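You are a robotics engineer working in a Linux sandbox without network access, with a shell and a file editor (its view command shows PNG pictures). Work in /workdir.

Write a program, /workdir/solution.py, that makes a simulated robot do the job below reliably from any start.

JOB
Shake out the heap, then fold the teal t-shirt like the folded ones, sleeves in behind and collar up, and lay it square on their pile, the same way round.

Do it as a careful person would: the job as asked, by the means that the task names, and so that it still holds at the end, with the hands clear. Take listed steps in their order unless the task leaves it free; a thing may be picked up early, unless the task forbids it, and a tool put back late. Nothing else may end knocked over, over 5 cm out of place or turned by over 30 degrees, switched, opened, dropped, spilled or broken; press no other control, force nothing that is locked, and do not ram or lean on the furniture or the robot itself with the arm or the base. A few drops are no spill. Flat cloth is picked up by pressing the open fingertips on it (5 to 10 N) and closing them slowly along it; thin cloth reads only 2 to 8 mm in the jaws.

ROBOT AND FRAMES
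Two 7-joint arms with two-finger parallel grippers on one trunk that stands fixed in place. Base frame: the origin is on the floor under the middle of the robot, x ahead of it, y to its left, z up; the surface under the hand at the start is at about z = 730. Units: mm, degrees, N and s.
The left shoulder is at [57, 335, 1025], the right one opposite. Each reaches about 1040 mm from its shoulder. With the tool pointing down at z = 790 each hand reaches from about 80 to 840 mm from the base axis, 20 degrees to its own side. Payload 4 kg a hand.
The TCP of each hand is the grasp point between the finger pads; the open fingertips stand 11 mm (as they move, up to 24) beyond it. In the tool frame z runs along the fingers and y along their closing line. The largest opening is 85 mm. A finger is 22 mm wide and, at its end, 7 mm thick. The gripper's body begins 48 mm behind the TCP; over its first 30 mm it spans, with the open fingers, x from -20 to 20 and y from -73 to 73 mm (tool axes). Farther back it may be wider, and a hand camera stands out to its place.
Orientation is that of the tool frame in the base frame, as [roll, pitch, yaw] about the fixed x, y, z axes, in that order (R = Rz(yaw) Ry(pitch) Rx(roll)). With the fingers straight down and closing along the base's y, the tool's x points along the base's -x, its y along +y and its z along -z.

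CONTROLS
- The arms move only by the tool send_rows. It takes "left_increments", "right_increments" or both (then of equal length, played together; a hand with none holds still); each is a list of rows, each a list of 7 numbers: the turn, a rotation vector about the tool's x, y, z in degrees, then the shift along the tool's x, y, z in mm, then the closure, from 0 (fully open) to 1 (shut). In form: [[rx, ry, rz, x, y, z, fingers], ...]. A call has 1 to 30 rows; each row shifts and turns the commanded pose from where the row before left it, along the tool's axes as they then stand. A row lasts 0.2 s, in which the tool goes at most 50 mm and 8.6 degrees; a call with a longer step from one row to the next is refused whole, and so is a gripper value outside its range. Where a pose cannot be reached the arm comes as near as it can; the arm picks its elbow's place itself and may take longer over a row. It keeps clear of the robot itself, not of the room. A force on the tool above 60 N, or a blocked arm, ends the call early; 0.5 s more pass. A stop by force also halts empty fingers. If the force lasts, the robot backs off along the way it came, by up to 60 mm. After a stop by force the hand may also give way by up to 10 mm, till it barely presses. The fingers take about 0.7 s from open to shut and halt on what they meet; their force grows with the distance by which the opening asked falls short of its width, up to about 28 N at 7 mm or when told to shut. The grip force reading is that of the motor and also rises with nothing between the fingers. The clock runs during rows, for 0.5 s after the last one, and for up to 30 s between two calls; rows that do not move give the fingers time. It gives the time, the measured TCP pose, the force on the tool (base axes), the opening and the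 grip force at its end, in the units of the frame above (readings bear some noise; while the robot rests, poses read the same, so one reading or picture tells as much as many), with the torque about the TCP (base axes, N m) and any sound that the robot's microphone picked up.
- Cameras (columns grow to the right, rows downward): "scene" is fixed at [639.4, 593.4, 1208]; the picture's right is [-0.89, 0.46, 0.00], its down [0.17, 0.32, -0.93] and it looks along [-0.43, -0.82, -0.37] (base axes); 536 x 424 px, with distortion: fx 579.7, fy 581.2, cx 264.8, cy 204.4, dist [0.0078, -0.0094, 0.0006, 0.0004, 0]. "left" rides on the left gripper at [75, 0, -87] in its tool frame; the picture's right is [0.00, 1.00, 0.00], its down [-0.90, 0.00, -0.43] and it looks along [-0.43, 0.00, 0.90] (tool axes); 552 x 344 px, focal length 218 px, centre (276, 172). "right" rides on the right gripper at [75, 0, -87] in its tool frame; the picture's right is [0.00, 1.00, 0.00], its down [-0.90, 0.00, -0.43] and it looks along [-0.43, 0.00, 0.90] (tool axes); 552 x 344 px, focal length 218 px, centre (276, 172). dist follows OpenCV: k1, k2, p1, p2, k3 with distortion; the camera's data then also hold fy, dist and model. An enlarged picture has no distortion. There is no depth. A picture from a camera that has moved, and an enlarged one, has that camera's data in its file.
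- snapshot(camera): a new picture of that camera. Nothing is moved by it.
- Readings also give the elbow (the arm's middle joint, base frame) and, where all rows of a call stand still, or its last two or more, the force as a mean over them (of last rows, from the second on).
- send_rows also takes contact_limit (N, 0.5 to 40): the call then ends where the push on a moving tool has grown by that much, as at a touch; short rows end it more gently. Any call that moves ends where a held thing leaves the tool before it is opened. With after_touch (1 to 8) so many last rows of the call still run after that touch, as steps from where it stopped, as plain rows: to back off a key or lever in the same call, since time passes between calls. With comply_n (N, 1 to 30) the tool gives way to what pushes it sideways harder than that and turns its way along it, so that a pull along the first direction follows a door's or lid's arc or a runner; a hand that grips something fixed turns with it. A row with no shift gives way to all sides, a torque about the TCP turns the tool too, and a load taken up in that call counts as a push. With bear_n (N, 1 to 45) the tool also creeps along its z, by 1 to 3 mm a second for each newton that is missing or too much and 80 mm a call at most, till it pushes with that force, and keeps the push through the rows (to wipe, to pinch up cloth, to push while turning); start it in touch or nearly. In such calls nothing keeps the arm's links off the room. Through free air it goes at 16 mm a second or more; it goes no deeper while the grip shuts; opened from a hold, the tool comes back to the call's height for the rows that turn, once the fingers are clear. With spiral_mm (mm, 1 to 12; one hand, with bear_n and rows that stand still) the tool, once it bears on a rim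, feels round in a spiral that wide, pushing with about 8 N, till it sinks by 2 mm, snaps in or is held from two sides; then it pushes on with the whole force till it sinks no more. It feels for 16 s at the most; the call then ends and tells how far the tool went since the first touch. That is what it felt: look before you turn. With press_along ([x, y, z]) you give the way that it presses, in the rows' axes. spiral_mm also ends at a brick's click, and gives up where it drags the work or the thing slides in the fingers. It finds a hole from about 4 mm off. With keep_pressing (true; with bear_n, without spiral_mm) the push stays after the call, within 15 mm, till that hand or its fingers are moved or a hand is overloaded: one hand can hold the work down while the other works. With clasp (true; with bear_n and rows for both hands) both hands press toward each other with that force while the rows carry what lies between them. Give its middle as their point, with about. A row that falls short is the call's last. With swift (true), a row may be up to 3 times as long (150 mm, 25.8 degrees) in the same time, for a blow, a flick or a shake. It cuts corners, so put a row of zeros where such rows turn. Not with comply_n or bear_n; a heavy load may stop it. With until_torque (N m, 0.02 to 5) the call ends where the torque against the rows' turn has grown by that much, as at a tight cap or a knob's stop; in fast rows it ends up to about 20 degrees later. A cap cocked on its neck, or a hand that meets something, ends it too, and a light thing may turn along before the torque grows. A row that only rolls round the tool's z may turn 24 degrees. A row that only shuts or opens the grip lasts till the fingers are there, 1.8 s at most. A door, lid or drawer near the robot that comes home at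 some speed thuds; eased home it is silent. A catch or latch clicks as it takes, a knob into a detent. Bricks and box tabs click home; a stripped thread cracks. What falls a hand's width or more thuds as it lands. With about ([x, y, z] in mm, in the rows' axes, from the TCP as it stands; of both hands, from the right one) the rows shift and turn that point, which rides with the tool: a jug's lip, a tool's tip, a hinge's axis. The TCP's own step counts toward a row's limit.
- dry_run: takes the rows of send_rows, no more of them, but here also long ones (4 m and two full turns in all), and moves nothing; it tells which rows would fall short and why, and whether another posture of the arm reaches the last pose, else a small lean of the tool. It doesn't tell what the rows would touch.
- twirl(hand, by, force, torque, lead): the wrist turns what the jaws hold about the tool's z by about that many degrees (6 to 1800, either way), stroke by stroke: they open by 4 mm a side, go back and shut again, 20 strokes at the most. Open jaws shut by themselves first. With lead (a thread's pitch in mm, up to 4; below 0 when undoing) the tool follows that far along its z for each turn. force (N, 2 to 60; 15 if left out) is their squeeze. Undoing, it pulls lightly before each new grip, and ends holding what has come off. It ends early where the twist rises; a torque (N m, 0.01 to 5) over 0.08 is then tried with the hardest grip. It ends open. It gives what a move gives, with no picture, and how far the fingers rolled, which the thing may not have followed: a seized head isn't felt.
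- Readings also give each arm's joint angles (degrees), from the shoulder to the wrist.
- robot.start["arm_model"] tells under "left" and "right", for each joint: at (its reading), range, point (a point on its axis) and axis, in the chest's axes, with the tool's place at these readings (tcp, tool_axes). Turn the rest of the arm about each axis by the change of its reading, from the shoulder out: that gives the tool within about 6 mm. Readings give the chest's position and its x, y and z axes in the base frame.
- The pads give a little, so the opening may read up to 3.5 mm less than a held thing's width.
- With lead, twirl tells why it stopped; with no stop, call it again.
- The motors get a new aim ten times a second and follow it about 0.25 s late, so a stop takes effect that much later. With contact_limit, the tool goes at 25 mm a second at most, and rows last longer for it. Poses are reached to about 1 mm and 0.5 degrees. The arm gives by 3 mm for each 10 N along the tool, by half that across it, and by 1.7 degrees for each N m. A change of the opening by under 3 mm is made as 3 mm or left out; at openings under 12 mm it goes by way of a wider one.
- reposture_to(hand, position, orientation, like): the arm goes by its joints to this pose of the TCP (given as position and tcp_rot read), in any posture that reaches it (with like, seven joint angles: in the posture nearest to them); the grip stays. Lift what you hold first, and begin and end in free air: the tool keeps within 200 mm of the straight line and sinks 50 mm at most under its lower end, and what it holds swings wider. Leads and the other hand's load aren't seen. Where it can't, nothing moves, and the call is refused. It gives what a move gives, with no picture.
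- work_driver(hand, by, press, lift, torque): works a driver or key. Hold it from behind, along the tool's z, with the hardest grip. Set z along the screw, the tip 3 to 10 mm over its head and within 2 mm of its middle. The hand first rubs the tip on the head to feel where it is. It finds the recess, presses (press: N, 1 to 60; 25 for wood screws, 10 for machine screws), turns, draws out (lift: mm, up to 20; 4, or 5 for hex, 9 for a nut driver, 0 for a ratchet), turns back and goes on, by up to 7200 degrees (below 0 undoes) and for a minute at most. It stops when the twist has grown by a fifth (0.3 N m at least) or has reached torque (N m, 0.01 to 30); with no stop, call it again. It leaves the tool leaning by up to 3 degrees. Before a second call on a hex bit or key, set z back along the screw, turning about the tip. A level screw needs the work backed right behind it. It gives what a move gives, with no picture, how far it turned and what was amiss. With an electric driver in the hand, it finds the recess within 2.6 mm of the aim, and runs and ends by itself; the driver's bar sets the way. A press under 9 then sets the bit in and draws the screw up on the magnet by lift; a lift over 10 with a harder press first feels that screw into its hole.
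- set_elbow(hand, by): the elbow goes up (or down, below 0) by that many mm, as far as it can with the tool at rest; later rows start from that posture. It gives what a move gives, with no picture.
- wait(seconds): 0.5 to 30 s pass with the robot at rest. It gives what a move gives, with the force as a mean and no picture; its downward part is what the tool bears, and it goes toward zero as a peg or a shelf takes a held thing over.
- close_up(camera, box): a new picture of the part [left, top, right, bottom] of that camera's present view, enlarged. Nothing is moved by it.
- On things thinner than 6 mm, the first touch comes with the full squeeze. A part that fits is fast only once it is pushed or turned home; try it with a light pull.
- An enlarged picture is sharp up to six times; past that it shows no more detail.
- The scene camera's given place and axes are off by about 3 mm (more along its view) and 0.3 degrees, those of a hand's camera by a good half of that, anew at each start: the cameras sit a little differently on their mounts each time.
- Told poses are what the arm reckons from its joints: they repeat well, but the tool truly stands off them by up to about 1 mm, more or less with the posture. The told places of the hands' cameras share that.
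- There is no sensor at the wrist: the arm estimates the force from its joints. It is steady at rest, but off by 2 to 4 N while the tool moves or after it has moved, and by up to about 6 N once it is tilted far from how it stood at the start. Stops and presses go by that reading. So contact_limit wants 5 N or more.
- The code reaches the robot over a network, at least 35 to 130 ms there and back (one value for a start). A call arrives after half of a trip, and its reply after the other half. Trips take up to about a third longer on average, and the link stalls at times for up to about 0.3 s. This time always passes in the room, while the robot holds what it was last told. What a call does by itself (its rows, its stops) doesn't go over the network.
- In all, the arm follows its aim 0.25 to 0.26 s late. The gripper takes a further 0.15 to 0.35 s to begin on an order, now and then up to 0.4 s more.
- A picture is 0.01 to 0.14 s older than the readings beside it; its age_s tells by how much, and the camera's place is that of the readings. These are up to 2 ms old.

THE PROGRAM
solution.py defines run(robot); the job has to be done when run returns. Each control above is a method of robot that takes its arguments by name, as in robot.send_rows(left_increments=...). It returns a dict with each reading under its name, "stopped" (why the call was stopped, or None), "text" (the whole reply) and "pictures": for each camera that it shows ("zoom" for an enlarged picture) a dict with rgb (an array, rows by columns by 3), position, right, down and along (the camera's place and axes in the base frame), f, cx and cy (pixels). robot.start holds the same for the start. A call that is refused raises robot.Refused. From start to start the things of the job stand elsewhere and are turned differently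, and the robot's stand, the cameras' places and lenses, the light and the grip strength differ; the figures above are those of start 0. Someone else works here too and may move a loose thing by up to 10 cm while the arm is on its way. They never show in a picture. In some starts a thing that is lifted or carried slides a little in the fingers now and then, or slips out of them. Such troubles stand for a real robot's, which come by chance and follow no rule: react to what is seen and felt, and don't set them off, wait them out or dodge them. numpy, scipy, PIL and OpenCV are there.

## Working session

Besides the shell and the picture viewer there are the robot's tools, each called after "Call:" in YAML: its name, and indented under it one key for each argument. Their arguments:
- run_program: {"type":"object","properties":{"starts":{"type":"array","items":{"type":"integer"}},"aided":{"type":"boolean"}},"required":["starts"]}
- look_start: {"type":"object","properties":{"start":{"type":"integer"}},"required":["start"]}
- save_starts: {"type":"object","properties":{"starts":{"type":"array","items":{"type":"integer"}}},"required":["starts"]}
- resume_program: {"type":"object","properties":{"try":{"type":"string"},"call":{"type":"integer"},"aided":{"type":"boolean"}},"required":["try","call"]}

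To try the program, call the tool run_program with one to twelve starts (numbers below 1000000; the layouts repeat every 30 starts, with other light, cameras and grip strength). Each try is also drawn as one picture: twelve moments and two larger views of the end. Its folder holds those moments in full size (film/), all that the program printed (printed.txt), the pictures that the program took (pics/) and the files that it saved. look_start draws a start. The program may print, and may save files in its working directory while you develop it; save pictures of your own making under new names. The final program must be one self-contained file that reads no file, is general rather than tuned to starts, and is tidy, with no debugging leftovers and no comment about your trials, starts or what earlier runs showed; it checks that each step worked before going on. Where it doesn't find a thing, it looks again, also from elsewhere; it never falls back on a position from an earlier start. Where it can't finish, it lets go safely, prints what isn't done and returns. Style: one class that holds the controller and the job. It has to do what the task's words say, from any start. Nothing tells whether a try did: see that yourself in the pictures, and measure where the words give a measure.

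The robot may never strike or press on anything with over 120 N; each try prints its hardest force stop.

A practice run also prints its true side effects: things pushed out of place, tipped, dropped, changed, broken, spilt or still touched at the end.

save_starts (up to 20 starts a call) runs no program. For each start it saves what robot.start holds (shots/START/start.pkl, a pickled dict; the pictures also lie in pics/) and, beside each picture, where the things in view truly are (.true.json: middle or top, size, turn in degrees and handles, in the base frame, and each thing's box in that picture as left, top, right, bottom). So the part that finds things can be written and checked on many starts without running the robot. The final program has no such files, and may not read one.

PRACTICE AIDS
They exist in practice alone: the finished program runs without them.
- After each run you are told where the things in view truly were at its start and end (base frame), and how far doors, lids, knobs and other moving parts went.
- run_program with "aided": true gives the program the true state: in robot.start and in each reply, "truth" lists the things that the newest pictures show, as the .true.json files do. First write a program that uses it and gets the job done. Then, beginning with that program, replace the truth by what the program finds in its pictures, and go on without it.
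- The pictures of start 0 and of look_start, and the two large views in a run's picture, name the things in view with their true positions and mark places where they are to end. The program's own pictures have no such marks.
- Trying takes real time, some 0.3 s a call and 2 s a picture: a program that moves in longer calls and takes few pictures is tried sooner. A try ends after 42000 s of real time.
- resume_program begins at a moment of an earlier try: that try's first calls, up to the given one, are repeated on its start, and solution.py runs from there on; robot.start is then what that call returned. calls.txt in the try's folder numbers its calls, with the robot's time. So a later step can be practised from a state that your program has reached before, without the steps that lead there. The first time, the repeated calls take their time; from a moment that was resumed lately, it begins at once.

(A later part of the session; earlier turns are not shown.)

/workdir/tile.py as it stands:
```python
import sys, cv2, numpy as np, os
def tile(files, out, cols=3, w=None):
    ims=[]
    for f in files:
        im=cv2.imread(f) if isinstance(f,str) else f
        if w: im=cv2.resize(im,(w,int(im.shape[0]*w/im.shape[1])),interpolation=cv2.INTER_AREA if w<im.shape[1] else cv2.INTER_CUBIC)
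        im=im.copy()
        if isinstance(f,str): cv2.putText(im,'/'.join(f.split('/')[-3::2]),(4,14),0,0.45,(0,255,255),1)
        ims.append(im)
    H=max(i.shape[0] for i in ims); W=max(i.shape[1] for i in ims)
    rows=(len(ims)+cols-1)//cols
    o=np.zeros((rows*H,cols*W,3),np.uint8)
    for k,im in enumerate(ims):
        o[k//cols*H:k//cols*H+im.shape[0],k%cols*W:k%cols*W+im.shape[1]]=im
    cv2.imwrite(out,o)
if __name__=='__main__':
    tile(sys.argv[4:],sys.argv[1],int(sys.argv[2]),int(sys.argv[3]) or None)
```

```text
[  4082 c  92.8] pressed | l [488.0, 84.6, 745.9] F[0.8, -0.9, 2.8] w85.3 g0.1 r [380.3, -391.1, 1028.3] F[-1.7, -0.6, 1.8] w4.7 g20.2 
[  4531 c 101.8] closed | l [489.0, 83.0, 756.2] F[2.6, -0.8, 7.8] w6.1 g5.7 r [380.2, -391.2, 1028.3] F[-1.9, -0.4, 1.7] w4.7 g20.6 
[  4724 c 105.8] move both up | l [562.4, 315.9, 1344.9] F[-0.5, -1.2, 2.5] w4.7 g20.9 r [559.8, -339.0, 1348.8] F[-2.8, -1.7, 0.2] w4.7 g21.0 
[  4879 c 109.6] move stretch | l [562.0, 313.7, 1344.9] F[-1.0, -4.7, 2.6] w4.7 g21.7 r [559.3, -418.7, 1349.6] F[-2.0, 2.6, 0.7] w5.8 g20.8 
   truth span 732.4200570710772 {'name': 'teal t-shirt', 'centre': [561.0, -60.0, 1224.0], 'corners': [[542.0, 316.0, 1320.0], [532.0, -417.0, 1348.0], [601.0, -432.0, 1348.0], [593.0, 317.0, 1325.0]], 'top_z': 1381.0, 'own_corners': [[601.0, -432.0, 1348.0], [569.0, -129.0, 1082.0], [545.0, 317.0, 1313.0], [542.0, -211.0, 950.0]], 'lies_open': 0.13, 'neck': [577.0, 137.0, 1070.0]}
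[  5241 c 117.4] move lay both | l [264.3, 305.3, 829.5] F[1.1, -3.3, 0.0] w4.7 g20.2 r [257.9, -415.7, 831.2] F[-1.7, 1.4, 1.3] w5.0 g20.7 
[  5329 c 119.7] move open | l [263.6, 306.1, 829.2] F[1.3, -0.2, 0.8] w44.6 g0.0 r [260.0, -412.3, 830.6] F[-2.6, -3.1, 0.2] w45.4 g0.1 
     !! left hand out of reach, approached as far as the arm can: row 2 (row 2: joint 4 at its end (1 is at the shoulder); short by 4.0 mm and 0.0 degrees)
[  5337 c 122.4] move  | l [479.7, 149.3, 1330.0] F[0.1, -0.3, 1.7] w83.2 g0.0 r [478.5, -150.3, 1330.9] F[-1.9, -3.5, 2.5] w83.2 g0.0 
   truth diag [[289.0, -445.0, 732.0], [449.0, -145.0, 736.0], [352.0, 278.0, 771.0], [496.0, -237.0, 731.0]] [478.0, 114.0, 732.0] 0.46

start 1: the program ran to its end; ended at 114 s after 50 calls; force stops 0; side effects: none; picture: runs/006_start1/film.png
truly, at the start (base frame, mm): teal t-shirt middle [430.0, 28.0, 784.0], its own corners (two of the hem, then the upper outer ends) [[348.0, 67.0, 732.0], [373.0, 50.0, 732.0], [342.0, -20.0, 756.0], [353.0, -13.0, 731.0]], the middle of its top edge [460.0, 19.0, 817.0], 10% lying open; folded purple t-shirt middle [446.0, 415.0, 759.0], turned -86.0 degrees; folded grey t-shirt middle [461.0, 424.0, 739.0], turned -88.0 degrees
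truly, at the end (base frame, mm): teal t-shirt middle [610.0, -65.0, 750.0], its own corners (two of the hem, then the upper outer ends) [[677.0, -411.0, 732.0], [580.0, -160.0, 738.0], [627.0, 279.0, 745.0], [630.0, -139.0, 731.0]], the middle of its top edge [623.0, 141.0, 732.0], 23% lying open
1.4, -0.2, -0.9] w60.9 g0.1 r [382.0, -390.1, 1015.5] F[-0.6, -1.0, 0.2] w7.1 g5.2 
[  4304 c  87.2] move near | l [514.2, 63.6, 762.3] F[0.1, -0.1, -0.3] w60.9 g0.0 r [382.0, -390.1, 1015.5] F[-0.6, -1.2, 0.1] w7.1 g5.2 
[  4376 c  88.5] pressed | l [515.3, 63.6, 751.9] F[0.0, 0.3, 7.9] w61.2 g2.8 r [381.9, -390.1, 1015.5] F[-0.8, -1.1, 0.2] w7.1 g5.8 
[  4774 c  96.9] closed | l [515.5, 63.5, 757.5] F[-1.2, 0.3, 8.6] w8.3 g5.9 r [381.8, -390.1, 1015.6] F[-0.9, -1.2, 0.1] w7.1 g5.6 
[  4932 c 100.2] move both up | l [558.3, 305.3, 1345.5] F[-1.3, -1.9, -2.3] w4.8 g38.4 r [562.4, -341.3, 1349.7] F[0.8, -0.1, 1.1] w7.7 g6.5 
[  5038 c 102.8] move stretch | l [558.3, 302.0, 1345.3] F[-1.1, -3.6, -1.6] w4.8 g38.4 r [560.5, -380.9, 1349.6] F[1.5, 1.3, -1.4] w8.3 g9.4 stopped in row 3 (right hand): the force on the tool changed by as much as was asked; the commanded pose now lies on the row's line, as far along as the tool got
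     !! stopped in row 3 (right hand): the force on the tool changed by as much as was asked; the commanded pose now lies on the row's line, as far along as the tool got
   truth span 682.9170813502909 {'name': 'teal t-shirt', 'centre': [579.0, -21.0, 1244.0], 'corners': [[539.0, 313.0, 1325.0], [541.0, -385.0, 1310.0], [597.0, -406.0, 1332.0], [600.0, 299.0, 1328.0]], 'top_z': 1362.0, 'own_corners': [[594.0, -400.0, 1322.0], [555.0, -119.0, 1046.0], [542.0, 301.0, 1314.0], [587.0, -104.0, 1004.0]], 'lies_open': 0.13, 'neck': [599.0, 216.0, 1203.0]}
[  5346 c 110.0] move lay both | l [616.7, 295.0, 1130.7] F[0.5, -2.5, -0.1] w4.8 g38.2 r [617.1, -374.4, 1133.2] F[2.0, 2.2, -1.2] w8.0 g8.1 stopped in row 11 (right hand): the arm was blocked (upper arm on something outside); the commanded pose is now the measured one
     !! the right upper arm leant on something, up to 26 N
     !! stops so far: 1
     !! stopped in row 11 (right hand): the arm was blocked (upper arm on something outside); the commanded pose is now the measured one
[  5423 c 112.3] move open | l [616.8, 295.3, 1132.1] F[0.0, 0.8, 1.4] w59.2 g0.1 r [616.3, -376.3, 1132.0] F[1.3, -1.7, 0.8] w59.2 g0.0 
     !! the right upper arm leant on something, up to 10 N
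     !! stops so far: 1
[  5427 c 114.0] move  | l [479.7, 149.9, 1330.4] F[0.1, 0.2, -0.1] w85.2 g0.2 r [479.4, -150.1, 1329.7] F[0.3, -1.5, 1.4] w85.2 g0.0 
     !! stops so far: 1
   truth diag [[677.0, -411.0, 732.0], [580.0, -160.0, 738.0], [627.0, 279.0, 745.0], [630.0, -139.0, 731.0]] [623.0, 141.0, 732.0] 0.23

start 6: the program ran to its end; ended at 117 s after 50 calls; force stops 0; side effects: none; picture: runs/006_start6/film.png
truly, at the start (base frame, mm): teal t-shirt middle [430.0, 29.0, 784.0], its own corners (two of the hem, then the upper outer ends) [[348.0, 68.0, 732.0], [373.0, 50.0, 732.0], [342.0, -20.0, 756.0], [353.0, -13.0, 731.0]], the middle of its top edge [460.0, 19.0, 817.0], 10% lying open; folded purple t-shirt middle [457.0, 441.0, 759.0], turned -76.0 degrees
truly, at the end (base frame, mm): teal t-shirt middle [313.0, -6.0, 740.0], its own corners (two of the hem, then the upper outer ends) [[312.0, -414.0, 732.0], [517.0, -155.0, 739.0], [316.0, 311.0, 779.0], [509.0, -94.0, 733.0]], the middle of its top edge [341.0, 242.0, 732.0], 41% lying open
: [[497.0, 97.0, 1114.0], [571.0, 56.0, 1217.0], [685.0, 148.0, 911.0], [547.0, 249.0, 1112.0]], 'top_z': 1672.0, 'own_corners': [[545.0, 109.0, 1670.0], [563.0, 63.0, 1205.0], [562.0, 109.0, 884.0], [521.0, 188.0, 1126.0]], 'lies_open': 0.07, 'neck': [498.0, 162.0, 974.0]}
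length 756.0
[  3979 c  81.5] move lay | l [450.0, 230.6, 1150.7] F[-2.5, 0.2, -1.2] w85.3 g0.0 r [381.6, -386.7, 1035.2] F[-0.6, 0.1, -1.6] w3.7 g42.7 
   truth laid [[410.0, -396.0, 1033.0], [356.0, -272.0, 732.0], [553.0, 48.0, 736.0], [476.0, -30.0, 750.0]] [463.0, 111.0, 732.0] 0.26
[  4160 c  84.8] move above | l [614.8, 103.1, 780.1] F[-1.6, 0.1, 0.4] w40.1 g0.0 r [381.6, -386.8, 1034.8] F[-0.1, 0.1, -1.4] w3.7 g42.7 
[  4247 c  86.5] move near | l [615.8, 102.9, 761.9] F[-1.1, 0.6, 0.6] w40.1 g0.1 r [381.6, -386.8, 1034.8] F[-0.2, 0.2, -1.4] w3.7 g43.0 
[  4320 c  87.9] pressed | l [615.9, 102.9, 757.8] F[-0.6, -0.1, 7.2] w40.5 g1.3 r [381.4, -386.8, 1034.9] F[-0.2, 0.1, -1.5] w3.7 g42.7 
[  4717 c  96.1] closed | l [616.5, 101.6, 759.7] F[-4.5, 0.4, 7.8] w7.5 g10.7 r [381.4, -386.8, 1034.9] F[-0.2, 0.1, -1.6] w3.7 g42.2 
[  4874 c 100.1] move both up | l [560.8, 328.4, 1343.8] F[-1.5, -2.6, -1.5] w6.8 g7.2 r [559.3, -342.6, 1350.0] F[-0.7, 1.0, -2.1] w3.7 g43.1 
[  5008 c 103.8] move stretch | l [560.5, 325.0, 1344.0] F[-0.9, -7.0, -1.7] w8.2 g11.4 r [561.7, -417.2, 1349.6] F[-0.1, 5.3, -1.3] w4.1 g43.2 
   truth span 742.2220961410405 {'name': 'teal t-shirt', 'centre': [570.0, -5.0, 1238.0], 'corners': [[549.0, 340.0, 1311.0], [543.0, -417.0, 1314.0], [598.0, -428.0, 1353.0], [596.0, 329.0, 1204.0]], 'top_z': 1361.0, 'own_corners': [[589.0, -421.0, 1361.0], [569.0, -134.0, 1010.0], [590.0, 322.0, 1205.0], [553.0, -76.0, 1010.0]], 'lies_open': 0.11, 'neck': [581.0, 246.0, 1199.0]}
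[  5337 c 111.7] move lay both | l [262.3, 315.8, 831.6] F[-1.4, -3.3, -2.1] w7.1 g10.3 r [257.1, -415.2, 831.7] F[1.3, 5.3, -1.3] w3.7 g42.7 
[  5398 c 113.6] move open | l [262.6, 316.2, 832.1] F[-0.8, 0.7, -3.0] w15.3 g0.0 r [258.3, -414.1, 831.5] F[0.7, 1.4, -1.4] w15.0 g0.4 
     !! left hand out of reach, approached as far as the arm can: row 1 (row 1: joint 4 at its end (1 is at the shoulder); short by 4.0 mm and 1.0 degrees)
[  5434 c 116.9] move  | l [477.8, 147.8, 1329.3] F[0.5, -0.1, -1.2] w84.0 g0.1 r [480.4, -149.6, 1329.6] F[0.3, -0.5, -1.0] w83.6 g0.0 
   truth diag [[312.0, -414.0, 732.0], [517.0, -155.0, 739.0], [316.0, 311.0, 779.0], [509.0, -94.0, 733.0]] [341.0, 242.0, 732.0] 0.41

start 2: the program ran to its end; ended at 119 s after 50 calls; force stops 0; side effects: none; picture: runs/006_start2/film.png
truly, at the start (base frame, mm): teal t-shirt middle [430.0, 53.0, 774.0], its own corners (two of the hem, then the upper outer ends) [[336.0, 45.0, 733.0], [440.0, 71.0, 732.0], [349.0, -73.0, 742.0], [361.0, 112.0, 731.0]], the middle of its top edge [539.0, 21.0, 734.0], 12% lying open; folded purple t-shirt middle [512.0, 457.0, 759.0], turned -95.0 degrees; folded grey t-shirt middle [529.0, 454.0, 739.0], turned -97.0 degrees
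truly, at the end (base frame, mm): teal t-shirt middle [311.0, -66.0, 740.0], its own corners (two of the hem, then the upper outer ends) [[296.0, 375.0, 735.0], [529.0, 47.0, 736.0], [236.0, -359.0, 731.0], [537.0, -26.0, 731.0]], the middle of its top edge [321.0, -324.0, 732.0], 44% lying open
6.3] pressed | l [488.2, 21.6, 743.4] F[1.2, -1.6, 3.1] w85.1 g0.2 r [377.8, -387.8, 1027.2] F[0.1, -0.5, -0.1] w4.8 g37.0 
[  4664 c  95.4] closed | l [488.4, 20.9, 756.5] F[1.6, 0.9, 7.8] w5.9 g14.2 r [377.3, -387.8, 1027.2] F[0.5, -0.4, 0.0] w4.8 g38.0 
[  4817 c  98.6] move both up | l [559.4, 322.0, 1345.7] F[2.7, -4.5, -1.5] w5.3 g38.6 r [562.5, -338.9, 1348.9] F[-0.5, 1.1, -0.7] w4.8 g38.1 
[  4949 c 101.8] move stretch | l [559.3, 317.2, 1344.5] F[2.0, -5.6, -1.0] w5.3 g38.1 r [560.9, -391.2, 1349.7] F[1.0, 5.4, -0.2] w5.3 g37.5 stopped in row 5 (right hand): the force on the tool changed by as much as was asked; the commanded pose now lies on the row's line, as far along as the tool got
     !! stopped in row 5 (right hand): the force on the tool changed by as much as was asked; the commanded pose now lies on the row's line, as far along as the tool got
   truth span 708.42089184326 {'name': 'teal t-shirt', 'centre': [569.0, -73.0, 1251.0], 'corners': [[535.0, 324.0, 1330.0], [529.0, -389.0, 1337.0], [587.0, -402.0, 1351.0], [604.0, 311.0, 1343.0]], 'top_z': 1367.0, 'own_corners': [[536.0, 311.0, 1315.0], [586.0, 77.0, 1016.0], [553.0, -378.0, 1272.0], [598.0, 2.0, 1030.0]], 'lies_open': 0.13, 'neck': [574.0, -326.0, 1205.0]}
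[  5441 c 113.6] move lay both | l [263.2, 308.1, 830.2] F[2.6, -2.5, 0.5] w5.3 g37.4 r [259.6, -390.5, 830.2] F[1.8, 3.9, 0.8] w5.3 g38.5 
[  5478 c 114.7] move open | l [263.6, 310.0, 830.5] F[2.2, 0.9, -1.1] w44.4 g0.1 r [263.0, -385.6, 834.7] F[0.1, 0.0, 0.5] w45.1 g0.0 stopped in row 3 (right hand): the arm was blocked (upper arm on something outside); the commanded pose is now the measured one
     !! left hand out of reach, approached as far as the arm can: row 2 (row 2: joint 4 at its end (1 is at the shoulder); short by 4.0 mm and 0.0 degrees)
     !! the right upper arm leant on something, up to 74 N
     !! hardest press of base, trunk or arm so far: 73 N
     !! stops so far: 1
     !! stopped in row 3 (right hand): the arm was blocked (upper arm on something outside); the commanded pose is now the measured one
[  5512 c 118.8] move  | l [479.1, 148.0, 1331.1] F[1.9, -1.5, 1.4] w83.2 g0.0 r [478.2, -151.1, 1330.2] F[0.0, -0.9, 0.8] w83.2 g0.1 
     !! the right upper arm leant on something, up to 38 N
     !! hardest press of base, trunk or arm so far: 73 N
     !! stops so far: 1
   truth diag [[296.0, 375.0, 735.0], [529.0, 47.0, 736.0], [236.0, -359.0, 731.0], [537.0, -26.0, 731.0]] [321.0, -324.0, 732.0] 0.44

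start 5: the program ran to its end; ended at 119 s after 50 calls; force stops 0; side effects: none; picture: runs/006_start5/film.png
truly, at the start (base frame, mm): teal t-shirt middle [430.0, 53.0, 774.0], its own corners (two of the hem, then the upper outer ends) [[336.0, 45.0, 733.0], [440.0, 71.0, 732.0], [349.0, -72.0, 742.0], [361.0, 112.0, 731.0]], the middle of its top edge [539.0, 21.0, 734.0], 12% lying open; folded purple t-shirt middle [476.0, 394.0, 759.0], turned -108.0 degrees; folded grey t-shirt middle [490.0, 403.0, 739.0], turned -111.0 degrees
truly, at the end (base frame, mm): teal t-shirt middle [346.0, -71.0, 739.0], its own corners (two of the hem, then the upper outer ends) [[231.0, 325.0, 735.0], [495.0, 21.0, 732.0], [234.0, -402.0, 738.0], [606.0, 24.0, 734.0]], the middle of its top edge [455.0, -317.0, 732.0], 49% lying open
80.0], 'corners': [[453.0, 170.0, 1486.0], [577.0, 80.0, 1533.0], [675.0, 216.0, 1080.0], [466.0, 243.0, 1350.0]], 'top_z': 1674.0, 'own_corners': [[519.0, 232.0, 899.0], [613.0, 202.0, 1094.0], [601.0, 138.0, 1608.0], [560.0, 214.0, 1051.0]], 'lies_open': 0.07, 'neck': [478.0, 194.0, 1413.0]}
length 741.0
[  4182 c  86.8] move lay | l [448.8, 230.1, 1150.3] F[1.3, -0.2, 0.1] w85.1 g0.0 r [380.8, -390.1, 1020.2] F[-0.5, -0.2, 0.8] w4.0 g26.2 
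   truth laid [[490.0, 153.0, 732.0], [476.0, -64.0, 756.0], [388.0, -415.0, 940.0], [576.0, -43.0, 747.0]] [406.0, -247.0, 789.0] 0.28
[  4295 c  89.3] move above | l [493.1, 128.6, 779.7] F[-0.4, -1.4, -0.4] w40.1 g0.0 r [381.3, -390.0, 1020.7] F[0.6, -0.1, 0.9] w4.0 g25.6 
[  4346 c  90.3] move near | l [492.8, 129.8, 762.1] F[0.8, 0.6, 1.9] w40.1 g0.1 r [381.4, -389.9, 1021.0] F[0.5, -0.1, 0.7] w4.0 g25.4 
[  4415 c  91.7] pressed | l [493.4, 129.3, 755.1] F[0.4, 0.2, 2.7] w40.5 g0.1 r [381.4, -389.9, 1021.0] F[0.7, -0.1, 0.7] w4.0 g25.8 
[  4712 c  98.9] closed | l [494.4, 129.4, 756.7] F[2.1, 0.3, 8.1] w6.1 g7.3 r [381.3, -390.0, 1021.0] F[0.3, 0.0, 0.5] w4.0 g25.5 
[  4846 c 102.2] move both up | l [558.0, 310.0, 1347.7] F[0.4, -2.8, -1.1] w4.8 g25.5 r [560.4, -339.8, 1349.9] F[0.8, 2.0, -0.7] w4.0 g25.3 
[  4980 c 106.0] move stretch | l [558.1, 306.9, 1347.4] F[0.5, -5.5, -0.9] w5.5 g25.8 r [560.1, -417.8, 1349.4] F[-0.2, 6.2, 0.9] w4.4 g25.7 
   truth span 724.7055195043018 {'name': 'teal t-shirt', 'centre': [580.0, -87.0, 1216.0], 'corners': [[536.0, 315.0, 1315.0], [547.0, -418.0, 1323.0], [591.0, -448.0, 1291.0], [598.0, 305.0, 1338.0]], 'top_z': 1354.0, 'own_corners': [[546.0, 307.0, 1309.0], [576.0, 32.0, 1045.0], [601.0, -430.0, 1273.0], [599.0, 28.0, 937.0]], 'lies_open': 0.13, 'neck': [602.0, -311.0, 1091.0]}
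[  5314 c 114.5] move lay both | l [265.1, 297.5, 829.2] F[0.1, -3.6, 0.3] w5.1 g26.4 r [259.9, -414.8, 830.8] F[0.2, 3.1, 2.2] w4.4 g25.9 
[  5376 c 116.0] move open | l [263.4, 299.3, 829.2] F[2.6, -0.1, -0.5] w45.2 g0.1 r [260.6, -411.6, 829.4] F[-0.9, -1.1, 1.6] w44.5 g0.1 
     !! left hand out of reach, approached as far as the arm can: row 2 (row 2: joint 4 at its end (1 is at the shoulder); short by 4.0 mm and 0.0 degrees)
[  5399 c 118.7] move  | l [480.2, 147.9, 1328.7] F[0.2, 2.1, 0.8] w84.0 g0.0 r [479.6, -149.2, 1330.8] F[-0.1, -0.8, 0.2] w83.6 g0.0 
   truth diag [[231.0, 325.0, 735.0], [495.0, 21.0, 732.0], [234.0, -402.0, 738.0], [606.0, 24.0, 734.0]] [455.0, -317.0, 732.0] 0.49

start 15: the program ran to its end; ended at 110 s after 50 calls; force stops 0; side effects: none; picture: runs/006_start15/film.png
truly, at the start (base frame, mm): teal t-shirt middle [430.0, 28.0, 784.0], its own corners (two of the hem, then the upper outer ends) [[348.0, 67.0, 732.0], [373.0, 50.0, 732.0], [342.0, -20.0, 756.0], [353.0, -13.0, 731.0]], the middle of its top edge [460.0, 19.0, 817.0], 10% lying open; folded purple t-shirt middle [494.0, 388.0, 759.0], turned -88.0 degrees; folded grey t-shirt middle [511.0, 393.0, 739.0], turned -91.0 degrees
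truly, at the end (base frame, mm): teal t-shirt middle [341.0, -10.0, 739.0], its own corners (two of the hem, then the upper outer ends) [[245.0, -430.0, 732.0], [396.0, -112.0, 733.0], [298.0, 372.0, 737.0], [626.0, -141.0, 737.0]], the middle of its top edge [485.0, 195.0, 733.0], 54% lying open
5.2 g0.1 r [541.5, 110.4, 1638.9] F[-2.0, -0.9, -3.3] w3.6 g31.0 
   truth hang {'name': 'teal t-shirt', 'centre': [564.0, 153.0, 1201.0], 'corners': [[495.0, 146.0, 1220.0], [543.0, 60.0, 1250.0], [665.0, 171.0, 953.0], [577.0, 255.0, 1115.0]], 'top_z': 1674.0, 'own_corners': [[564.0, 124.0, 1674.0], [548.0, 67.0, 1230.0], [565.0, 202.0, 872.0], [592.0, 235.0, 1109.0]], 'lies_open': 0.06, 'neck': [652.0, 184.0, 962.0]}
length 768.0
[  3709 c  76.9] move lay | l [449.4, 230.6, 1151.2] F[-1.6, -0.8, 1.6] w85.2 g0.1 r [380.4, -389.3, 1046.4] F[-0.5, -0.5, -1.7] w3.6 g31.0 
   truth laid [[416.0, -399.0, 1023.0], [355.0, -219.0, 731.0], [560.0, 126.0, 744.0], [484.0, -80.0, 774.0]] [615.0, -21.0, 732.0] 0.25
[  3863 c  80.3] move above | l [528.4, 102.9, 780.9] F[0.0, -2.0, 1.9] w60.4 g0.1 r [380.9, -388.9, 1046.9] F[-1.5, -1.1, 0.2] w3.6 g30.6 
[  3911 c  81.4] move near | l [528.1, 102.7, 761.6] F[-0.6, -1.6, 2.6] w60.4 g0.0 r [381.2, -388.7, 1046.8] F[-1.4, -1.3, -0.1] w3.6 g30.7 
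[  3973 c  82.8] pressed | l [528.0, 102.9, 756.3] F[-0.2, 0.1, 1.8] w60.4 g0.0 r [381.1, -388.7, 1046.8] F[-1.6, -1.1, 0.0] w3.6 g30.6 
[  4251 c  87.2] closed | l [528.7, 101.8, 757.5] F[-1.1, -2.1, 7.5] w6.0 g33.5 r [381.0, -388.7, 1046.8] F[-0.7, -0.9, -0.6] w3.6 g30.5 
[  4463 c  91.3] move both up | l [558.7, 335.5, 1346.3] F[0.7, -2.6, -0.3] w5.6 g31.4 r [560.6, -340.5, 1350.5] F[-1.3, 0.3, -0.6] w3.6 g31.1 
[  4610 c  95.1] move stretch | l [558.7, 333.6, 1345.9] F[-0.8, -7.4, -0.5] w6.0 g32.7 r [560.3, -418.0, 1349.6] F[-0.3, 3.1, -1.0] w3.6 g32.0 
   truth span 751.6108101936799 {'name': 'teal t-shirt', 'centre': [568.0, -16.0, 1214.0], 'corners': [[531.0, 335.0, 1330.0], [544.0, -421.0, 1324.0], [603.0, -424.0, 1344.0], [594.0, 334.0, 1346.0]], 'top_z': 1360.0, 'own_corners': [[603.0, -424.0, 1344.0], [544.0, -111.0, 1102.0], [535.0, 335.0, 1317.0], [577.0, -139.0, 904.0]], 'lies_open': 0.12, 'neck': [582.0, 200.0, 1062.0]}
[  4955 c 103.5] move lay both | l [260.9, 326.9, 832.6] F[-0.3, -4.1, 0.4] w6.0 g32.1 r [257.8, -412.6, 830.5] F[-1.2, 2.2, 0.2] w3.6 g31.0 
[  5035 c 106.1] move open | l [260.1, 326.2, 831.6] F[-0.4, -0.5, 0.2] w60.0 g0.0 r [260.1, -411.0, 830.9] F[0.4, -0.6, -2.6] w60.0 g0.2 
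[  5045 c 109.5] move  | l [477.4, 150.9, 1330.9] F[-0.3, -0.3, 0.5] w83.6 g0.0 r [480.6, -148.2, 1328.5] F[0.0, -0.5, -0.8] w83.6 g0.1 
   truth diag [[245.0, -430.0, 732.0], [396.0, -112.0, 733.0], [298.0, 372.0, 737.0], [626.0, -141.0, 737.0]] [485.0, 195.0, 733.0] 0.54

start 19: the program ran to its end; ended at 87 s after 39 calls; force stops 0; side effects: none; picture: runs/006_start19/film.png
truly, at the start (base frame, mm): teal t-shirt middle [446.0, 32.0, 784.0], its own corners (two of the hem, then the upper outer ends) [[528.0, -7.0, 732.0], [503.0, 10.0, 732.0], [534.0, 80.0, 756.0], [523.0, 73.0, 731.0]], the middle of its top edge [416.0, 41.0, 817.0], 10% lying open; folded purple t-shirt middle [406.0, 495.0, 759.0], turned -86.0 degrees
truly, at the end (base frame, mm): teal t-shirt middle [602.0, -118.0, 747.0], its own corners (two of the hem, then the upper outer ends) [[624.0, 239.0, 735.0], [588.0, -14.0, 731.0], [693.0, -315.0, 766.0], [717.0, 63.0, 735.0]], the middle of its top edge [649.0, -245.0, 732.0], 29% lying open
 c  61.8] move above | l [495.4, 61.3, 781.1] F[-0.1, -2.9, 0.1] w85.1 g0.2 r [383.2, -389.0, 1064.1] F[1.1, 0.7, -0.3] w5.2 g21.9 
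[  3119 c  63.7] move near | l [493.1, 59.7, 751.0] F[-0.8, 0.1, -1.3] w85.1 g0.2 r [383.2, -389.0, 1064.1] F[0.9, -0.4, -1.3] w5.2 g21.6 
[  3189 c  65.1] pressed | l [494.5, 59.2, 743.1] F[-1.4, -0.8, 9.0] w85.5 g0.7 r [383.0, -389.0, 1064.2] F[0.9, -0.4, -1.3] w5.2 g22.4 
[  3492 c  69.5] closed | l [495.8, 58.2, 756.5] F[1.8, -2.8, 8.7] w4.8 g21.4 r [383.0, -389.0, 1064.2] F[0.5, -0.4, -1.8] w5.2 g21.3 
[  3714 c  73.0] move both up | l [561.2, 348.1, 1347.8] F[-2.0, -9.4, -3.4] w5.2 g22.1 r [561.2, -337.0, 1349.9] F[0.6, 8.9, -0.7] w5.5 g21.8 
[  3829 c  75.3] move stretch | l [559.8, 340.2, 1349.6] F[0.7, -11.5, -4.3] w5.5 g21.5 r [560.9, -360.7, 1351.2] F[2.1, 10.2, 0.3] w6.3 g21.9 stopped in row 3 (right hand): the force on the tool changed by as much as was asked; the commanded pose now lies on the row's line, as far along as the tool got
     !! stopped in row 3 (right hand): the force on the tool changed by as much as was asked; the commanded pose now lies on the row's line, as far along as the tool got
   truth span 700.902689394184 {'name': 'teal t-shirt', 'centre': [574.0, 52.0, 1303.0], 'corners': [[534.0, 346.0, 1328.0], [542.0, -362.0, 1334.0], [587.0, -363.0, 1350.0], [593.0, 362.0, 1291.0]], 'top_z': 1375.0, 'own_corners': [[582.0, 330.0, 1286.0], [603.0, 133.0, 1148.0], [572.0, -360.0, 1351.0], [549.0, 342.0, 1341.0]], 'lies_open': 0.17, 'neck': [610.0, -12.0, 1275.0]}
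[  4091 c  81.2] move lay both | l [614.7, 332.1, 1131.1] F[-1.2, -6.9, -3.2] w4.8 g21.2 r [616.5, -351.8, 1130.1] F[-0.6, 6.7, -0.1] w5.5 g21.8 stopped in row 11 (right hand): the arm was blocked (upper arm on something outside); the commanded pose is now the measured one
     !! the right upper arm leant on something, up to 33 N
     !! stops so far: 1
     !! stopped in row 11 (right hand): the arm was blocked (upper arm on something outside); the commanded pose is now the measured one
[  4266 c  84.4] move open | l [613.7, 333.5, 1130.4] F[-0.7, -0.9, -2.9] w59.9 g0.0 r [615.7, -356.5, 1129.4] F[-0.2, 1.0, -1.1] w59.6 g0.1 
     !! stops so far: 1
[  4272 c  86.7] move  | l [482.8, 150.5, 1330.4] F[-1.5, -2.1, -2.0] w85.1 g0.1 r [480.4, -150.5, 1330.1] F[2.1, 2.0, -0.5] w85.1 g0.1 
     !! stops so far: 1
   truth diag [[624.0, 239.0, 735.0], [588.0, -14.0, 731.0], [693.0, -315.0, 766.0], [717.0, 63.0, 735.0]] [649.0, -245.0, 732.0] 0.29

start 3: the program ran to its end; ended at 108 s after 50 calls; force stops 0; side effects: none; picture: runs/006_start3/film.png
truly, at the start (base frame, mm): teal t-shirt middle [446.0, 32.0, 784.0], its own corners (two of the hem, then the upper outer ends) [[528.0, -7.0, 732.0], [503.0, 10.0, 732.0], [534.0, 80.0, 756.0], [523.0, 73.0, 731.0]], the middle of its top edge [416.0, 41.0, 817.0], 10% lying open; folded purple t-shirt middle [389.0, 443.0, 759.0], turned -89.0 degrees; folded grey t-shirt middle [406.0, 448.0, 739.0], turned -91.0 degrees
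truly, at the end (base frame, mm): teal t-shirt middle [259.0, -122.0, 744.0], its own corners (two of the hem, then the upper outer ends) [[243.0, -410.0, 754.0], [473.0, -192.0, 731.0], [255.0, 276.0, 746.0], [262.0, -377.0, 751.0]], the middle of its top edge [345.0, -41.0, 736.0], 34% lying open
[  3692 c  73.2] move lay | l [451.2, 229.9, 1151.1] F[-2.5, -0.8, -0.4] w85.3 g0.1 r [379.9, -390.2, 968.3] F[-2.0, -1.1, -1.3] w8.7 g21.8 
   truth laid [[397.0, -392.0, 942.0], [452.0, -291.0, 740.0], [441.0, 49.0, 738.0], [396.0, -362.0, 941.0]] [359.0, -132.0, 767.0] 0.18
[  3851 c  76.6] move above | l [457.7, 20.8, 780.7] F[-0.5, 0.5, -1.9] w60.3 g0.0 r [379.8, -390.2, 968.2] F[-0.1, 0.0, -0.8] w8.7 g21.5 
[  3903 c  77.6] move near | l [456.9, 20.2, 761.9] F[-1.0, 1.7, 0.7] w60.3 g0.1 r [379.8, -390.2, 968.3] F[-0.1, -0.1, -0.9] w8.7 g21.3 
[  3975 c  79.0] pressed | l [459.3, 19.1, 751.7] F[-1.3, 2.3, 3.8] w61.2 g1.5 r [379.7, -390.2, 968.3] F[-0.1, 0.0, -0.9] w8.7 g21.5 
[  4550 c  87.0] closed | l [459.9, 17.8, 757.6] F[3.6, 0.4, 7.5] w8.7 g4.9 r [379.7, -390.2, 968.3] F[-0.1, 0.0, -0.8] w8.7 g21.7 
[  4766 c  91.1] move both up | l [562.3, 254.3, 1345.4] F[-1.9, -1.5, -0.3] w8.1 g3.6 r [561.2, -339.2, 1349.3] F[-0.4, 0.3, -0.9] w8.7 g21.8 
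[  4921 c  94.3] move stretch | l [561.9, 249.2, 1344.1] F[-0.6, -3.6, -1.6] w6.4 g20.8 r [560.5, -391.4, 1350.0] F[0.3, 3.3, 0.2] w9.3 g23.1 stopped in row 5 (right hand): the force on the tool changed by as much as was asked; the commanded pose now lies on the row's line, as far along as the tool got
     !! stopped in row 5 (right hand): the force on the tool changed by as much as was asked; the commanded pose now lies on the row's line, as far along as the tool got
   truth span 640.628699013711 {'name': 'teal t-shirt', 'centre': [566.0, -132.0, 1273.0], 'corners': [[547.0, 263.0, 1316.0], [535.0, -395.0, 1325.0], [598.0, -411.0, 1316.0], [589.0, 248.0, 1338.0]], 'top_z': 1360.0, 'own_corners': [[587.0, -392.0, 1333.0], [557.0, -187.0, 1057.0], [550.0, 241.0, 1328.0], [584.0, -365.0, 1320.0]], 'lies_open': 0.14, 'neck': [599.0, -49.0, 1214.0]}
[  5314 c 101.4] move lay both | l [261.0, 242.5, 831.4] F[-0.8, -2.6, -1.9] w6.1 g19.9 r [260.1, -389.8, 830.4] F[-0.2, 2.3, -0.1] w9.3 g22.5 
[  5388 c 103.9] move open | l [258.7, 241.6, 828.6] F[-0.4, 0.0, -1.0] w60.0 g0.0 r [260.8, -384.1, 830.4] F[-0.2, -0.9, -0.8] w59.2 g0.1 
     !! the right upper arm leant on something, up to 9 N
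[  5397 c 107.5] move  | l [480.5, 147.9, 1329.8] F[0.1, 0.8, -1.2] w82.9 g0.0 r [480.6, -150.4, 1328.5] F[-1.6, -1.7, 0.3] w83.5 g0.1 
     !! the right upper arm leant on something, up to 12 N
   truth diag [[243.0, -410.0, 754.0], [473.0, -192.0, 731.0], [255.0, 276.0, 746.0], [262.0, -377.0, 751.0]] [345.0, -41.0, 736.0] 0.34

start 9: the program ran to its end; ended at 117 s after 50 calls; force stops 0; side effects: none; picture: runs/006_start9/film.png
truly, at the start (base frame, mm): teal t-shirt middle [446.0, 32.0, 784.0], its own corners (two of the hem, then the upper outer ends) [[528.0, -7.0, 732.0], [503.0, 11.0, 732.0], [534.0, 80.0, 756.0], [523.0, 73.0, 731.0]], the middle of its top edge [416.0, 42.0, 817.0], 10% lying open
truly, at the end (base frame, mm): teal t-shirt middle [545.0, 22.0, 754.0], its own corners (two of the hem, then the upper outer ends) [[549.0, -290.0, 737.0], [564.0, 16.0, 731.0], [522.0, 247.0, 731.0], [500.0, -255.0, 737.0]], the middle of its top edge [532.0, 49.0, 743.0], 22% lying open
 l [468.8, 92.0, 762.9] F[-0.3, -0.1, 1.7] w40.5 g0.1 r [379.1, -390.4, 970.7] F[0.5, -0.5, -2.3] w6.4 g7.0 
[  4629 c  91.2] pressed | l [468.5, 91.6, 756.5] F[-0.6, -0.2, 3.1] w40.5 g0.3 r [379.2, -390.4, 970.7] F[0.6, -0.4, -2.4] w6.4 g7.2 
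[  5061 c  99.3] closed | l [468.6, 90.8, 757.3] F[-2.5, -1.6, 8.7] w6.8 g15.4 r [379.1, -390.4, 970.7] F[0.6, -0.4, -2.4] w6.4 g6.9 
[  5228 c 102.6] move both up | l [560.3, 256.5, 1346.8] F[-1.5, -0.7, -0.6] w6.4 g12.8 r [561.1, -339.6, 1350.5] F[-1.8, 1.3, 0.3] w6.8 g7.8 
[  5402 c 105.8] move stretch | l [559.2, 249.2, 1346.9] F[-0.7, -4.4, 0.0] w6.4 g14.1 r [560.1, -390.1, 1350.2] F[-1.7, 4.1, -0.4] w7.7 g11.2 stopped in row 5 (right hand): the force on the tool changed by as much as was asked; the commanded pose now lies on the row's line, as far along as the tool got
     !! stopped in row 5 (right hand): the force on the tool changed by as much as was asked; the commanded pose now lies on the row's line, as far along as the tool got
   truth span 639.3091505680175 {'name': 'teal t-shirt', 'centre': [573.0, -80.0, 1274.0], 'corners': [[546.0, 261.0, 1325.0], [546.0, -392.0, 1329.0], [600.0, -406.0, 1301.0], [614.0, 242.0, 1262.0]], 'top_z': 1354.0, 'own_corners': [[589.0, -407.0, 1295.0], [584.0, -31.0, 1039.0], [562.0, 248.0, 1258.0], [583.0, -401.0, 1326.0]], 'lies_open': 0.13, 'neck': [565.0, -65.0, 1171.0]}
[  5598 c 111.4] move lay both | l [550.0, 241.0, 1074.7] F[-0.9, -3.8, 1.2] w6.4 g13.2 r [548.9, -384.6, 1075.5] F[-0.4, 4.6, -1.5] w6.8 g9.5 stopped in row 13 (right hand): the arm was blocked; the commanded pose is now the measured one
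     !! the right upper arm leant on something, up to 23 N
     !! stops so far: 1
     !! stopped in row 13 (right hand): the arm was blocked; the commanded pose is now the measured one
[  5650 c 114.1] move open | l [549.1, 241.9, 1073.8] F[-0.1, 0.2, -0.4] w59.2 g0.0 r [549.9, -380.9, 1075.2] F[-0.4, -0.8, -0.5] w60.1 g0.0 
     !! the right upper arm leant on something, up to 36 N
     !! hardest press of base, trunk or arm so far: 36 N
     !! stops so far: 1
[  5654 c 116.5] move  | l [481.4, 150.5, 1330.0] F[-1.0, 0.8, -0.2] w84.7 g0.1 r [481.2, -158.0, 1331.4] F[-1.3, -0.7, 0.2] w84.7 g0.1 
     !! the right upper arm leant on something, up to 37 N
     !! hardest press of base, trunk or arm so far: 36 N
     !! stops so far: 1
   truth diag [[549.0, -290.0, 737.0], [564.0, 16.0, 731.0], [522.0, 247.0, 731.0], [500.0, -255.0, 737.0]] [532.0, 49.0, 743.0] 0.22
```

```bash
cd /workdir; ls runs; cat runs/006_start0/printed.txt | cut -c1-330
```

```text
002_start1
004_start0
005_start0
005_start1
005_start2
005_start3
006_start0
006_start1
006_start10
006_start12
006_start15
006_start19
006_start2
006_start22
006_start3
006_start5
006_start6
006_start9
variant 0 85
[    10 c   3.5] move  | l [419.5, 180.0, 1200.5] F[-1.7, 1.0, -2.8] w85.1 g0.1 r [420.2, -180.4, 1200.4] F[0.9, 0.1, 0.9] w85.1 g0.0 
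   truth heap [[540.0, 15.0, 733.0], [436.0, -11.0, 732.0], [527.0, 133.0, 742.0], [515.0, -52.0, 731.0]] [337.0, 39.0, 734.0] 0.12
[    19 c   6.5] move  | l [471.5, 518.8, 1080.1] F[-0.9, 4.2, -2.3] w85.1 g0.2 r [420.4, -180.4, 1200.0] F[0.9, 0.3, -0.1] w85.1 g0.1 
[    70 c   8.9] move above | l [472.1, 518.4, 1080.1] F[0.3, 2.9, -0.2] w85.1 g0.1 r [366.5, 68.1, 780.7] F[-0.6, 0.6, 2.6] w85.1 g0.6 
[   234 c  10.1] move near | l [471.9, 518.3, 1080.2] F[0.4, 2.9, -0.3] w85.1 g0.0 r [370.1, 65.6, 756.9] F[-0.8, -3.9, 14.5] w86.9 g2.5 
[   410 c  11.6] pressed | l [472.0, 518.3, 1080.2] F[0.1, 3.0, -0.2] w85.1 g0.0 r [369.4, 65.9, 758.9] F[-0.7, -2.6, 9.4] w86.9 g2.0 
[  1827 c  25.4] closed | l [472.0, 518.3, 1080.2] F[0.3, 2.9, -0.2] w85.1 g0.1 r [370.6, 67.3, 769.2] F[1.0, 0.7, 8.0] w6.4 g9.5 
[  2108 c  29.7] move lift | l [469.3, 521.2, 1078.8] F[-0.1, 3.2, -0.8] w85.1 g0.0 r [543.4, 107.0, 1635.1] F[0.9, -0.7, -1.4] w4.4 g4.9 
[  2248 c  32.4] shaken | l [469.5, 521.3, 1078.6] F[-0.7, 3.2, -1.1] w85.1 g0.0 r [539.9, 110.4, 1640.1] F[0.2, 0.3, -1.1] w4.4 g4.9 
   truth hang {'name': 'teal t-shirt', 'centre': [558.0, 123.0, 1473.0], 'corners': [[453.0, 69.0, 1520.0], [621.0, 51.0, 1493.0], [620.0, 162.0, 1390.0], [487.0, 194.0, 1476.0]], 'top_z': 1665.0, 'own_corners': [[534.0, 185.0, 1315.0], [547.0, 113.0, 1405.0], [477.0, 171.0, 1373.0], [517.0, 78.0, 1230.0]], 'lies_open': 0.07, 'n
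length 410.0
[  2504 c  37.7] move lay | l [450.2, 229.3, 1148.9] F[-0.1, 2.7, -0.6] w85.1 g0.0 r [382.8, -387.8, 827.4] F[0.9, 0.7, 1.1] w4.4 g4.5 
   truth laid [[542.0, -78.0, 751.0], [458.0, -166.0, 754.0], [423.0, -106.0, 768.0], [437.0, -23.0, 744.0]] [341.0, -331.0, 774.0] 0.2
[  2583 c  39.6] move release | l [468.6, 521.6, 1080.5] F[-0.1, 2.4, -1.6] w85.1 g0.0 r [381.0, -389.6, 830.0] F[0.6, -0.4, -0.9] w60.1 g0.1 
[  2675 c  42.0] move above | l [469.3, 520.1, 1079.9] F[-0.7, 2.5, -1.2] w85.1 g0.1 r [483.2, -57.6, 779.8] F[0.0, -0.1, 1.3] w85.1 g0.1 
[  2727 c  43.2] move near | l [469.2, 520.3, 1079.9] F[-0.6, 2.6, -1.3] w85.1 g0.2 r [482.0, -58.0, 751.8] F[1.8, -0.2, 1.2] w85.1 g0.1 
[  2812 c  44.7] pressed | l [469.2, 520.3, 1079.9] F[-0.7, 2.6, -1.3] w85.1 g0.0 r [482.6, -58.2, 745.5] F[0.5, 0.6, 3.8] w85.1 g0.2 
[  3343 c  53.5] closed | l [469.1, 520.3, 1080.0] F[-0.8, 2.6, -1.2] w85.1 g0.1 r [482.0, -57.6, 758.3] F[-1.4, -0.1, 8.4] w6.8 g13.1 
[  3543 c  57.1] move lift | l [470.5, 519.7, 1079.6] F[-0.4, 2.6, -0.5] w85.1 g0.0 r [543.8, 110.5, 1635.9] F[0.9, -1.0, -1.1] w5.3 g27.5 
[  3654 c  59.8] shaken | l [470.0, 520.1, 1079.8] F[-0.7, 3.7, -0.8] w85.1 g0.1 r [539.9, 110.9, 1639.5] F[-0.9, -0.9, -0.9] w5.3 g27.4 
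   truth hang {'name': 'teal t-shirt', 'centre': [561.0, 172.0, 1271.0], 'corners': [[464.0, 180.0, 1174.0], [567.0, 74.0, 1090.0], [629.0, 100.0, 1030.0], [611.0, 304.0, 1046.0]], 'top_z': 1670.0, 'own_corners': [[469.0, 155.0, 1174.0], [595.0, 194.0, 928.0], [496.0, 227.0, 973.0], [560.0, 147.0, 1637.0]], 'lies_open': 0.09, 'n
length 712.0
[  3884 c  65.3] move lay | l [450.2, 230.3, 1150.6] F[-0.2, 1.0, -1.7] w85.1 g0.0 r [378.8, -390.1, 992.2] F[0.3, 0.1, -0.5] w4.4 g28.0 
   truth laid [[419.0, -228.0, 731.0], [586.0, 117.0, 732.0], [475.0, 56.0, 731.0], [399.0, -385.0, 946.0]] [420.0, -159.0, 752.0] 0.31
[  3968 c  67.9] move release | l [470.5, 518.4, 1080.5] F[-0.9, 1.4, -1.0] w85.1 g0.0 r [378.3, -390.5, 991.8] F[1.6, -0.4, 0.5] w60.1 g0.0 
[  3973 c  70.5] move above | l [470.4, 518.4, 1080.5] F[-1.0, 1.6, -1.3] w85.1 g0.1 r [569.1, 100.2, 780.6] F[0.4, -0.6, 0.3] w84.5 g0.1 
[  4060 c  72.5] move near | l [470.5, 518.3, 1080.5] F[-1.0, 1.7, -1.3] w85.1 g0.0 r [570.1, 98.6, 751.8] F[1.0, -1.2, 0.5] w84.5 g0.1 
[  4115 c  74.0] pressed | l [470.4, 518.3, 1080.6] F[-1.1, 1.7, -1.3] w85.1 g0.0 r [570.6, 99.6, 743.2] F[-0.2, -0.3, 5.3] w85.1 g2.0 
[  4360 c  79.4] closed | l [470.3, 518.3, 1080.6] F[-1.3, 1.7, -1.1] w85.1 g0.0 r [569.8, 101.1, 757.0] F[-1.5, 0.5, 7.1] w4.0 g27.5 
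[  4502 c  83.4] move lift | l [469.6, 521.9, 1079.2] F[-0.1, 0.8, -1.1] w85.1 g0.1 r [542.9, 113.8, 1631.9] F[-0.5, -1.7, 1.1] w4.0 g27.5 
[  4609 c  86.8] shaken | l [469.8, 521.5, 1079.6] F[0.4, 0.8, -1.7] w85.1 g0.0 r [540.1, 109.7, 1641.3] F[-0.8, -0.2, -0.7] w4.0 g27.3 
   truth hang {'name': 'teal t-shirt', 'centre': [552.0, 110.0, 1217.0], 'corners': [[450.0, 96.0, 891.0], [571.0, -17.0, 1186.0], [639.0, 101.0, 1220.0], [549.0, 219.0, 1115.0]], 'top_z': 1670.0, 'own_corners': [[636.0, 114.0, 1206.0], [554.0, 121.0, 1656.0], [597.0, 147.0, 1127.0], [466.0, 112.0, 890.0]], 'lies_open': 0.09, 'n
length 750.0
[  4782 c  91.8] move lay | l [451.1, 229.9, 1149.5] F[-0.6, 2.0, -0.5] w85.1 g0.1 r [381.9, -389.4, 1028.6] F[1.8, 0.6, -0.6] w4.0 g27.7 
   truth laid [[453.0, -284.0, 743.0], [397.0, -393.0, 1011.0], [506.0, -17.0, 741.0], [445.0, 87.0, 735.0]] [591.0, -2.0, 738.0] 0.26
[  4888 c  94.6] move above | l [508.7, 146.1, 779.8] F[1.0, -2.1, 0.1] w85.1 g0.0 r [381.9, -389.5, 1028.5] F[0.8, 0.1, -0.7] w4.0 g27.9 
[  4935 c  95.9] move near | l [508.8, 147.8, 751.6] F[2.0, -0.2, 0.7] w85.1 g0.1 r [381.9, -389.5, 1028.4] F[0.7, -0.2, -0.7] w4.0 g27.7 
[  4996 c  97.3] pressed | l [510.4, 147.5, 743.1] F[-0.6, -0.4, 6.4] w85.6 g0.6 r [381.8, -389.5, 1028.5] F[1.2, 0.7, -0.1] w4.0 g27.9 
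[  5409 c 106.7] closed | l [511.6, 145.7, 757.0] F[0.7, 0.2, 7.6] w6.8 g11.3 r [381.8, -389.5, 1028.5] F[0.1, -0.8, -1.2] w4.0 g27.5 
[  5514 c 110.7] move both up | l [562.0, 318.6, 1345.5] F[-1.6, -0.3, -1.6] w6.4 g10.0 r [559.8, -338.7, 1350.4] F[1.1, 1.1, -0.3] w4.0 g27.2 
[  5597 c 114.5] move stretch | l [561.6, 314.0, 1345.1] F[-1.2, -2.5, -2.0] w6.8 g11.3 r [560.1, -401.9, 1349.4] F[1.7, 4.3, -1.2] w4.0 g27.7 stopped in row 6 (right hand): the force on the tool changed by as much as was asked; the commanded pose now lies on the row's line, as far along as the tool got
     !! stopped in row 6 (right hand): the force on the tool changed by as much as was asked; the commanded pose now lies on the row's line, as far along as the tool got
   truth span 715.914485116763 {'name': 'teal t-shirt', 'centre': [572.0, -1.0, 1232.0], 'corners': [[542.0, 319.0, 1342.0], [537.0, -401.0, 1338.0], [592.0, -402.0, 1350.0], [590.0, 316.0, 1321.0]], 'top_z': 1363.0, 'own_corners': [[549.0, -120.0, 1018.0], [582.0, -404.0, 1341.0], [589.0, -76.0, 967.0], [594.0, 263.0, 1287.0]],
[  5780 c 121.9] move lay both | l [262.4, 305.5, 831.3] F[-0.7, -2.3, -0.9] w6.8 g11.0 r [262.6, -400.0, 827.8] F[1.6, 3.8, -1.1] w4.0 g27.4 
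[  5807 c 123.0] move open | l [261.4, 306.6, 831.2] F[0.7, 0.1, 0.2] w44.9 g0.0 r [260.4, -396.3, 829.8] F[0.4, -0.4, 0.4] w44.9 g0.0 
     !! left hand out of reach, approached as far as the arm can: row 2 (row 2: joint 4 at its end (1 is at the shoulder); short by 4.0 mm and 0.0 degrees)
[  5843 c 125.7] move  | l [479.7, 149.3, 1329.9] F[0.5, 1.8, -2.2] w83.6 g0.2 r [479.7, -150.1, 1330.0] F[-0.3, -2.1, 0.5] w82.7 g0.1 
   truth diag [[487.0, -132.0, 732.0], [236.0, -395.0, 731.0], [576.0, -89.0, 734.0], [265.0, 241.0, 747.0]] [394.0, 241.0, 734.0] 0.5
```

```bash
cd /workdir; ls runs/006_start0 runs/006_start0/pics | tr '\n' ' '; python3 tile.py tmp/a.png 4 480 $(for s in 0 12 10 22 1 6 2 5 15 19 3 9; do ls runs/006_start$s/dbg_*diag.png; done)
```

```text
runs/006_start0: calls.txt dbg_01_heap.png dbg_02_laid.png dbg_03_laid.png dbg_04_laid.png dbg_05_diag.png film film.png pics printed.txt solution.py  runs/006_start0/pics: 000_left.json 000_left.png 000_right.json 000_right.png 000_scene.json 000_scene.png 002_left.json 002_left.png 003_right.json 003_right.png 015_left.json 015_left.png 016_scene.json 016_scene.png 019_left.json 019_left.png 030_left.json 030_left.png 031_scene.json 031_scene.png 034_left.json 034_left.png 045_left.json 045_left.png 046_scene.json 046_scene.png 048_left.json 048_left.png 058_scene.json 058_scene.png 063_left.json 063_left.png 064_right.json 064_right.png 065_zoom.json 065_zoom.png 066_zoom.json 066_zoom.png 
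```

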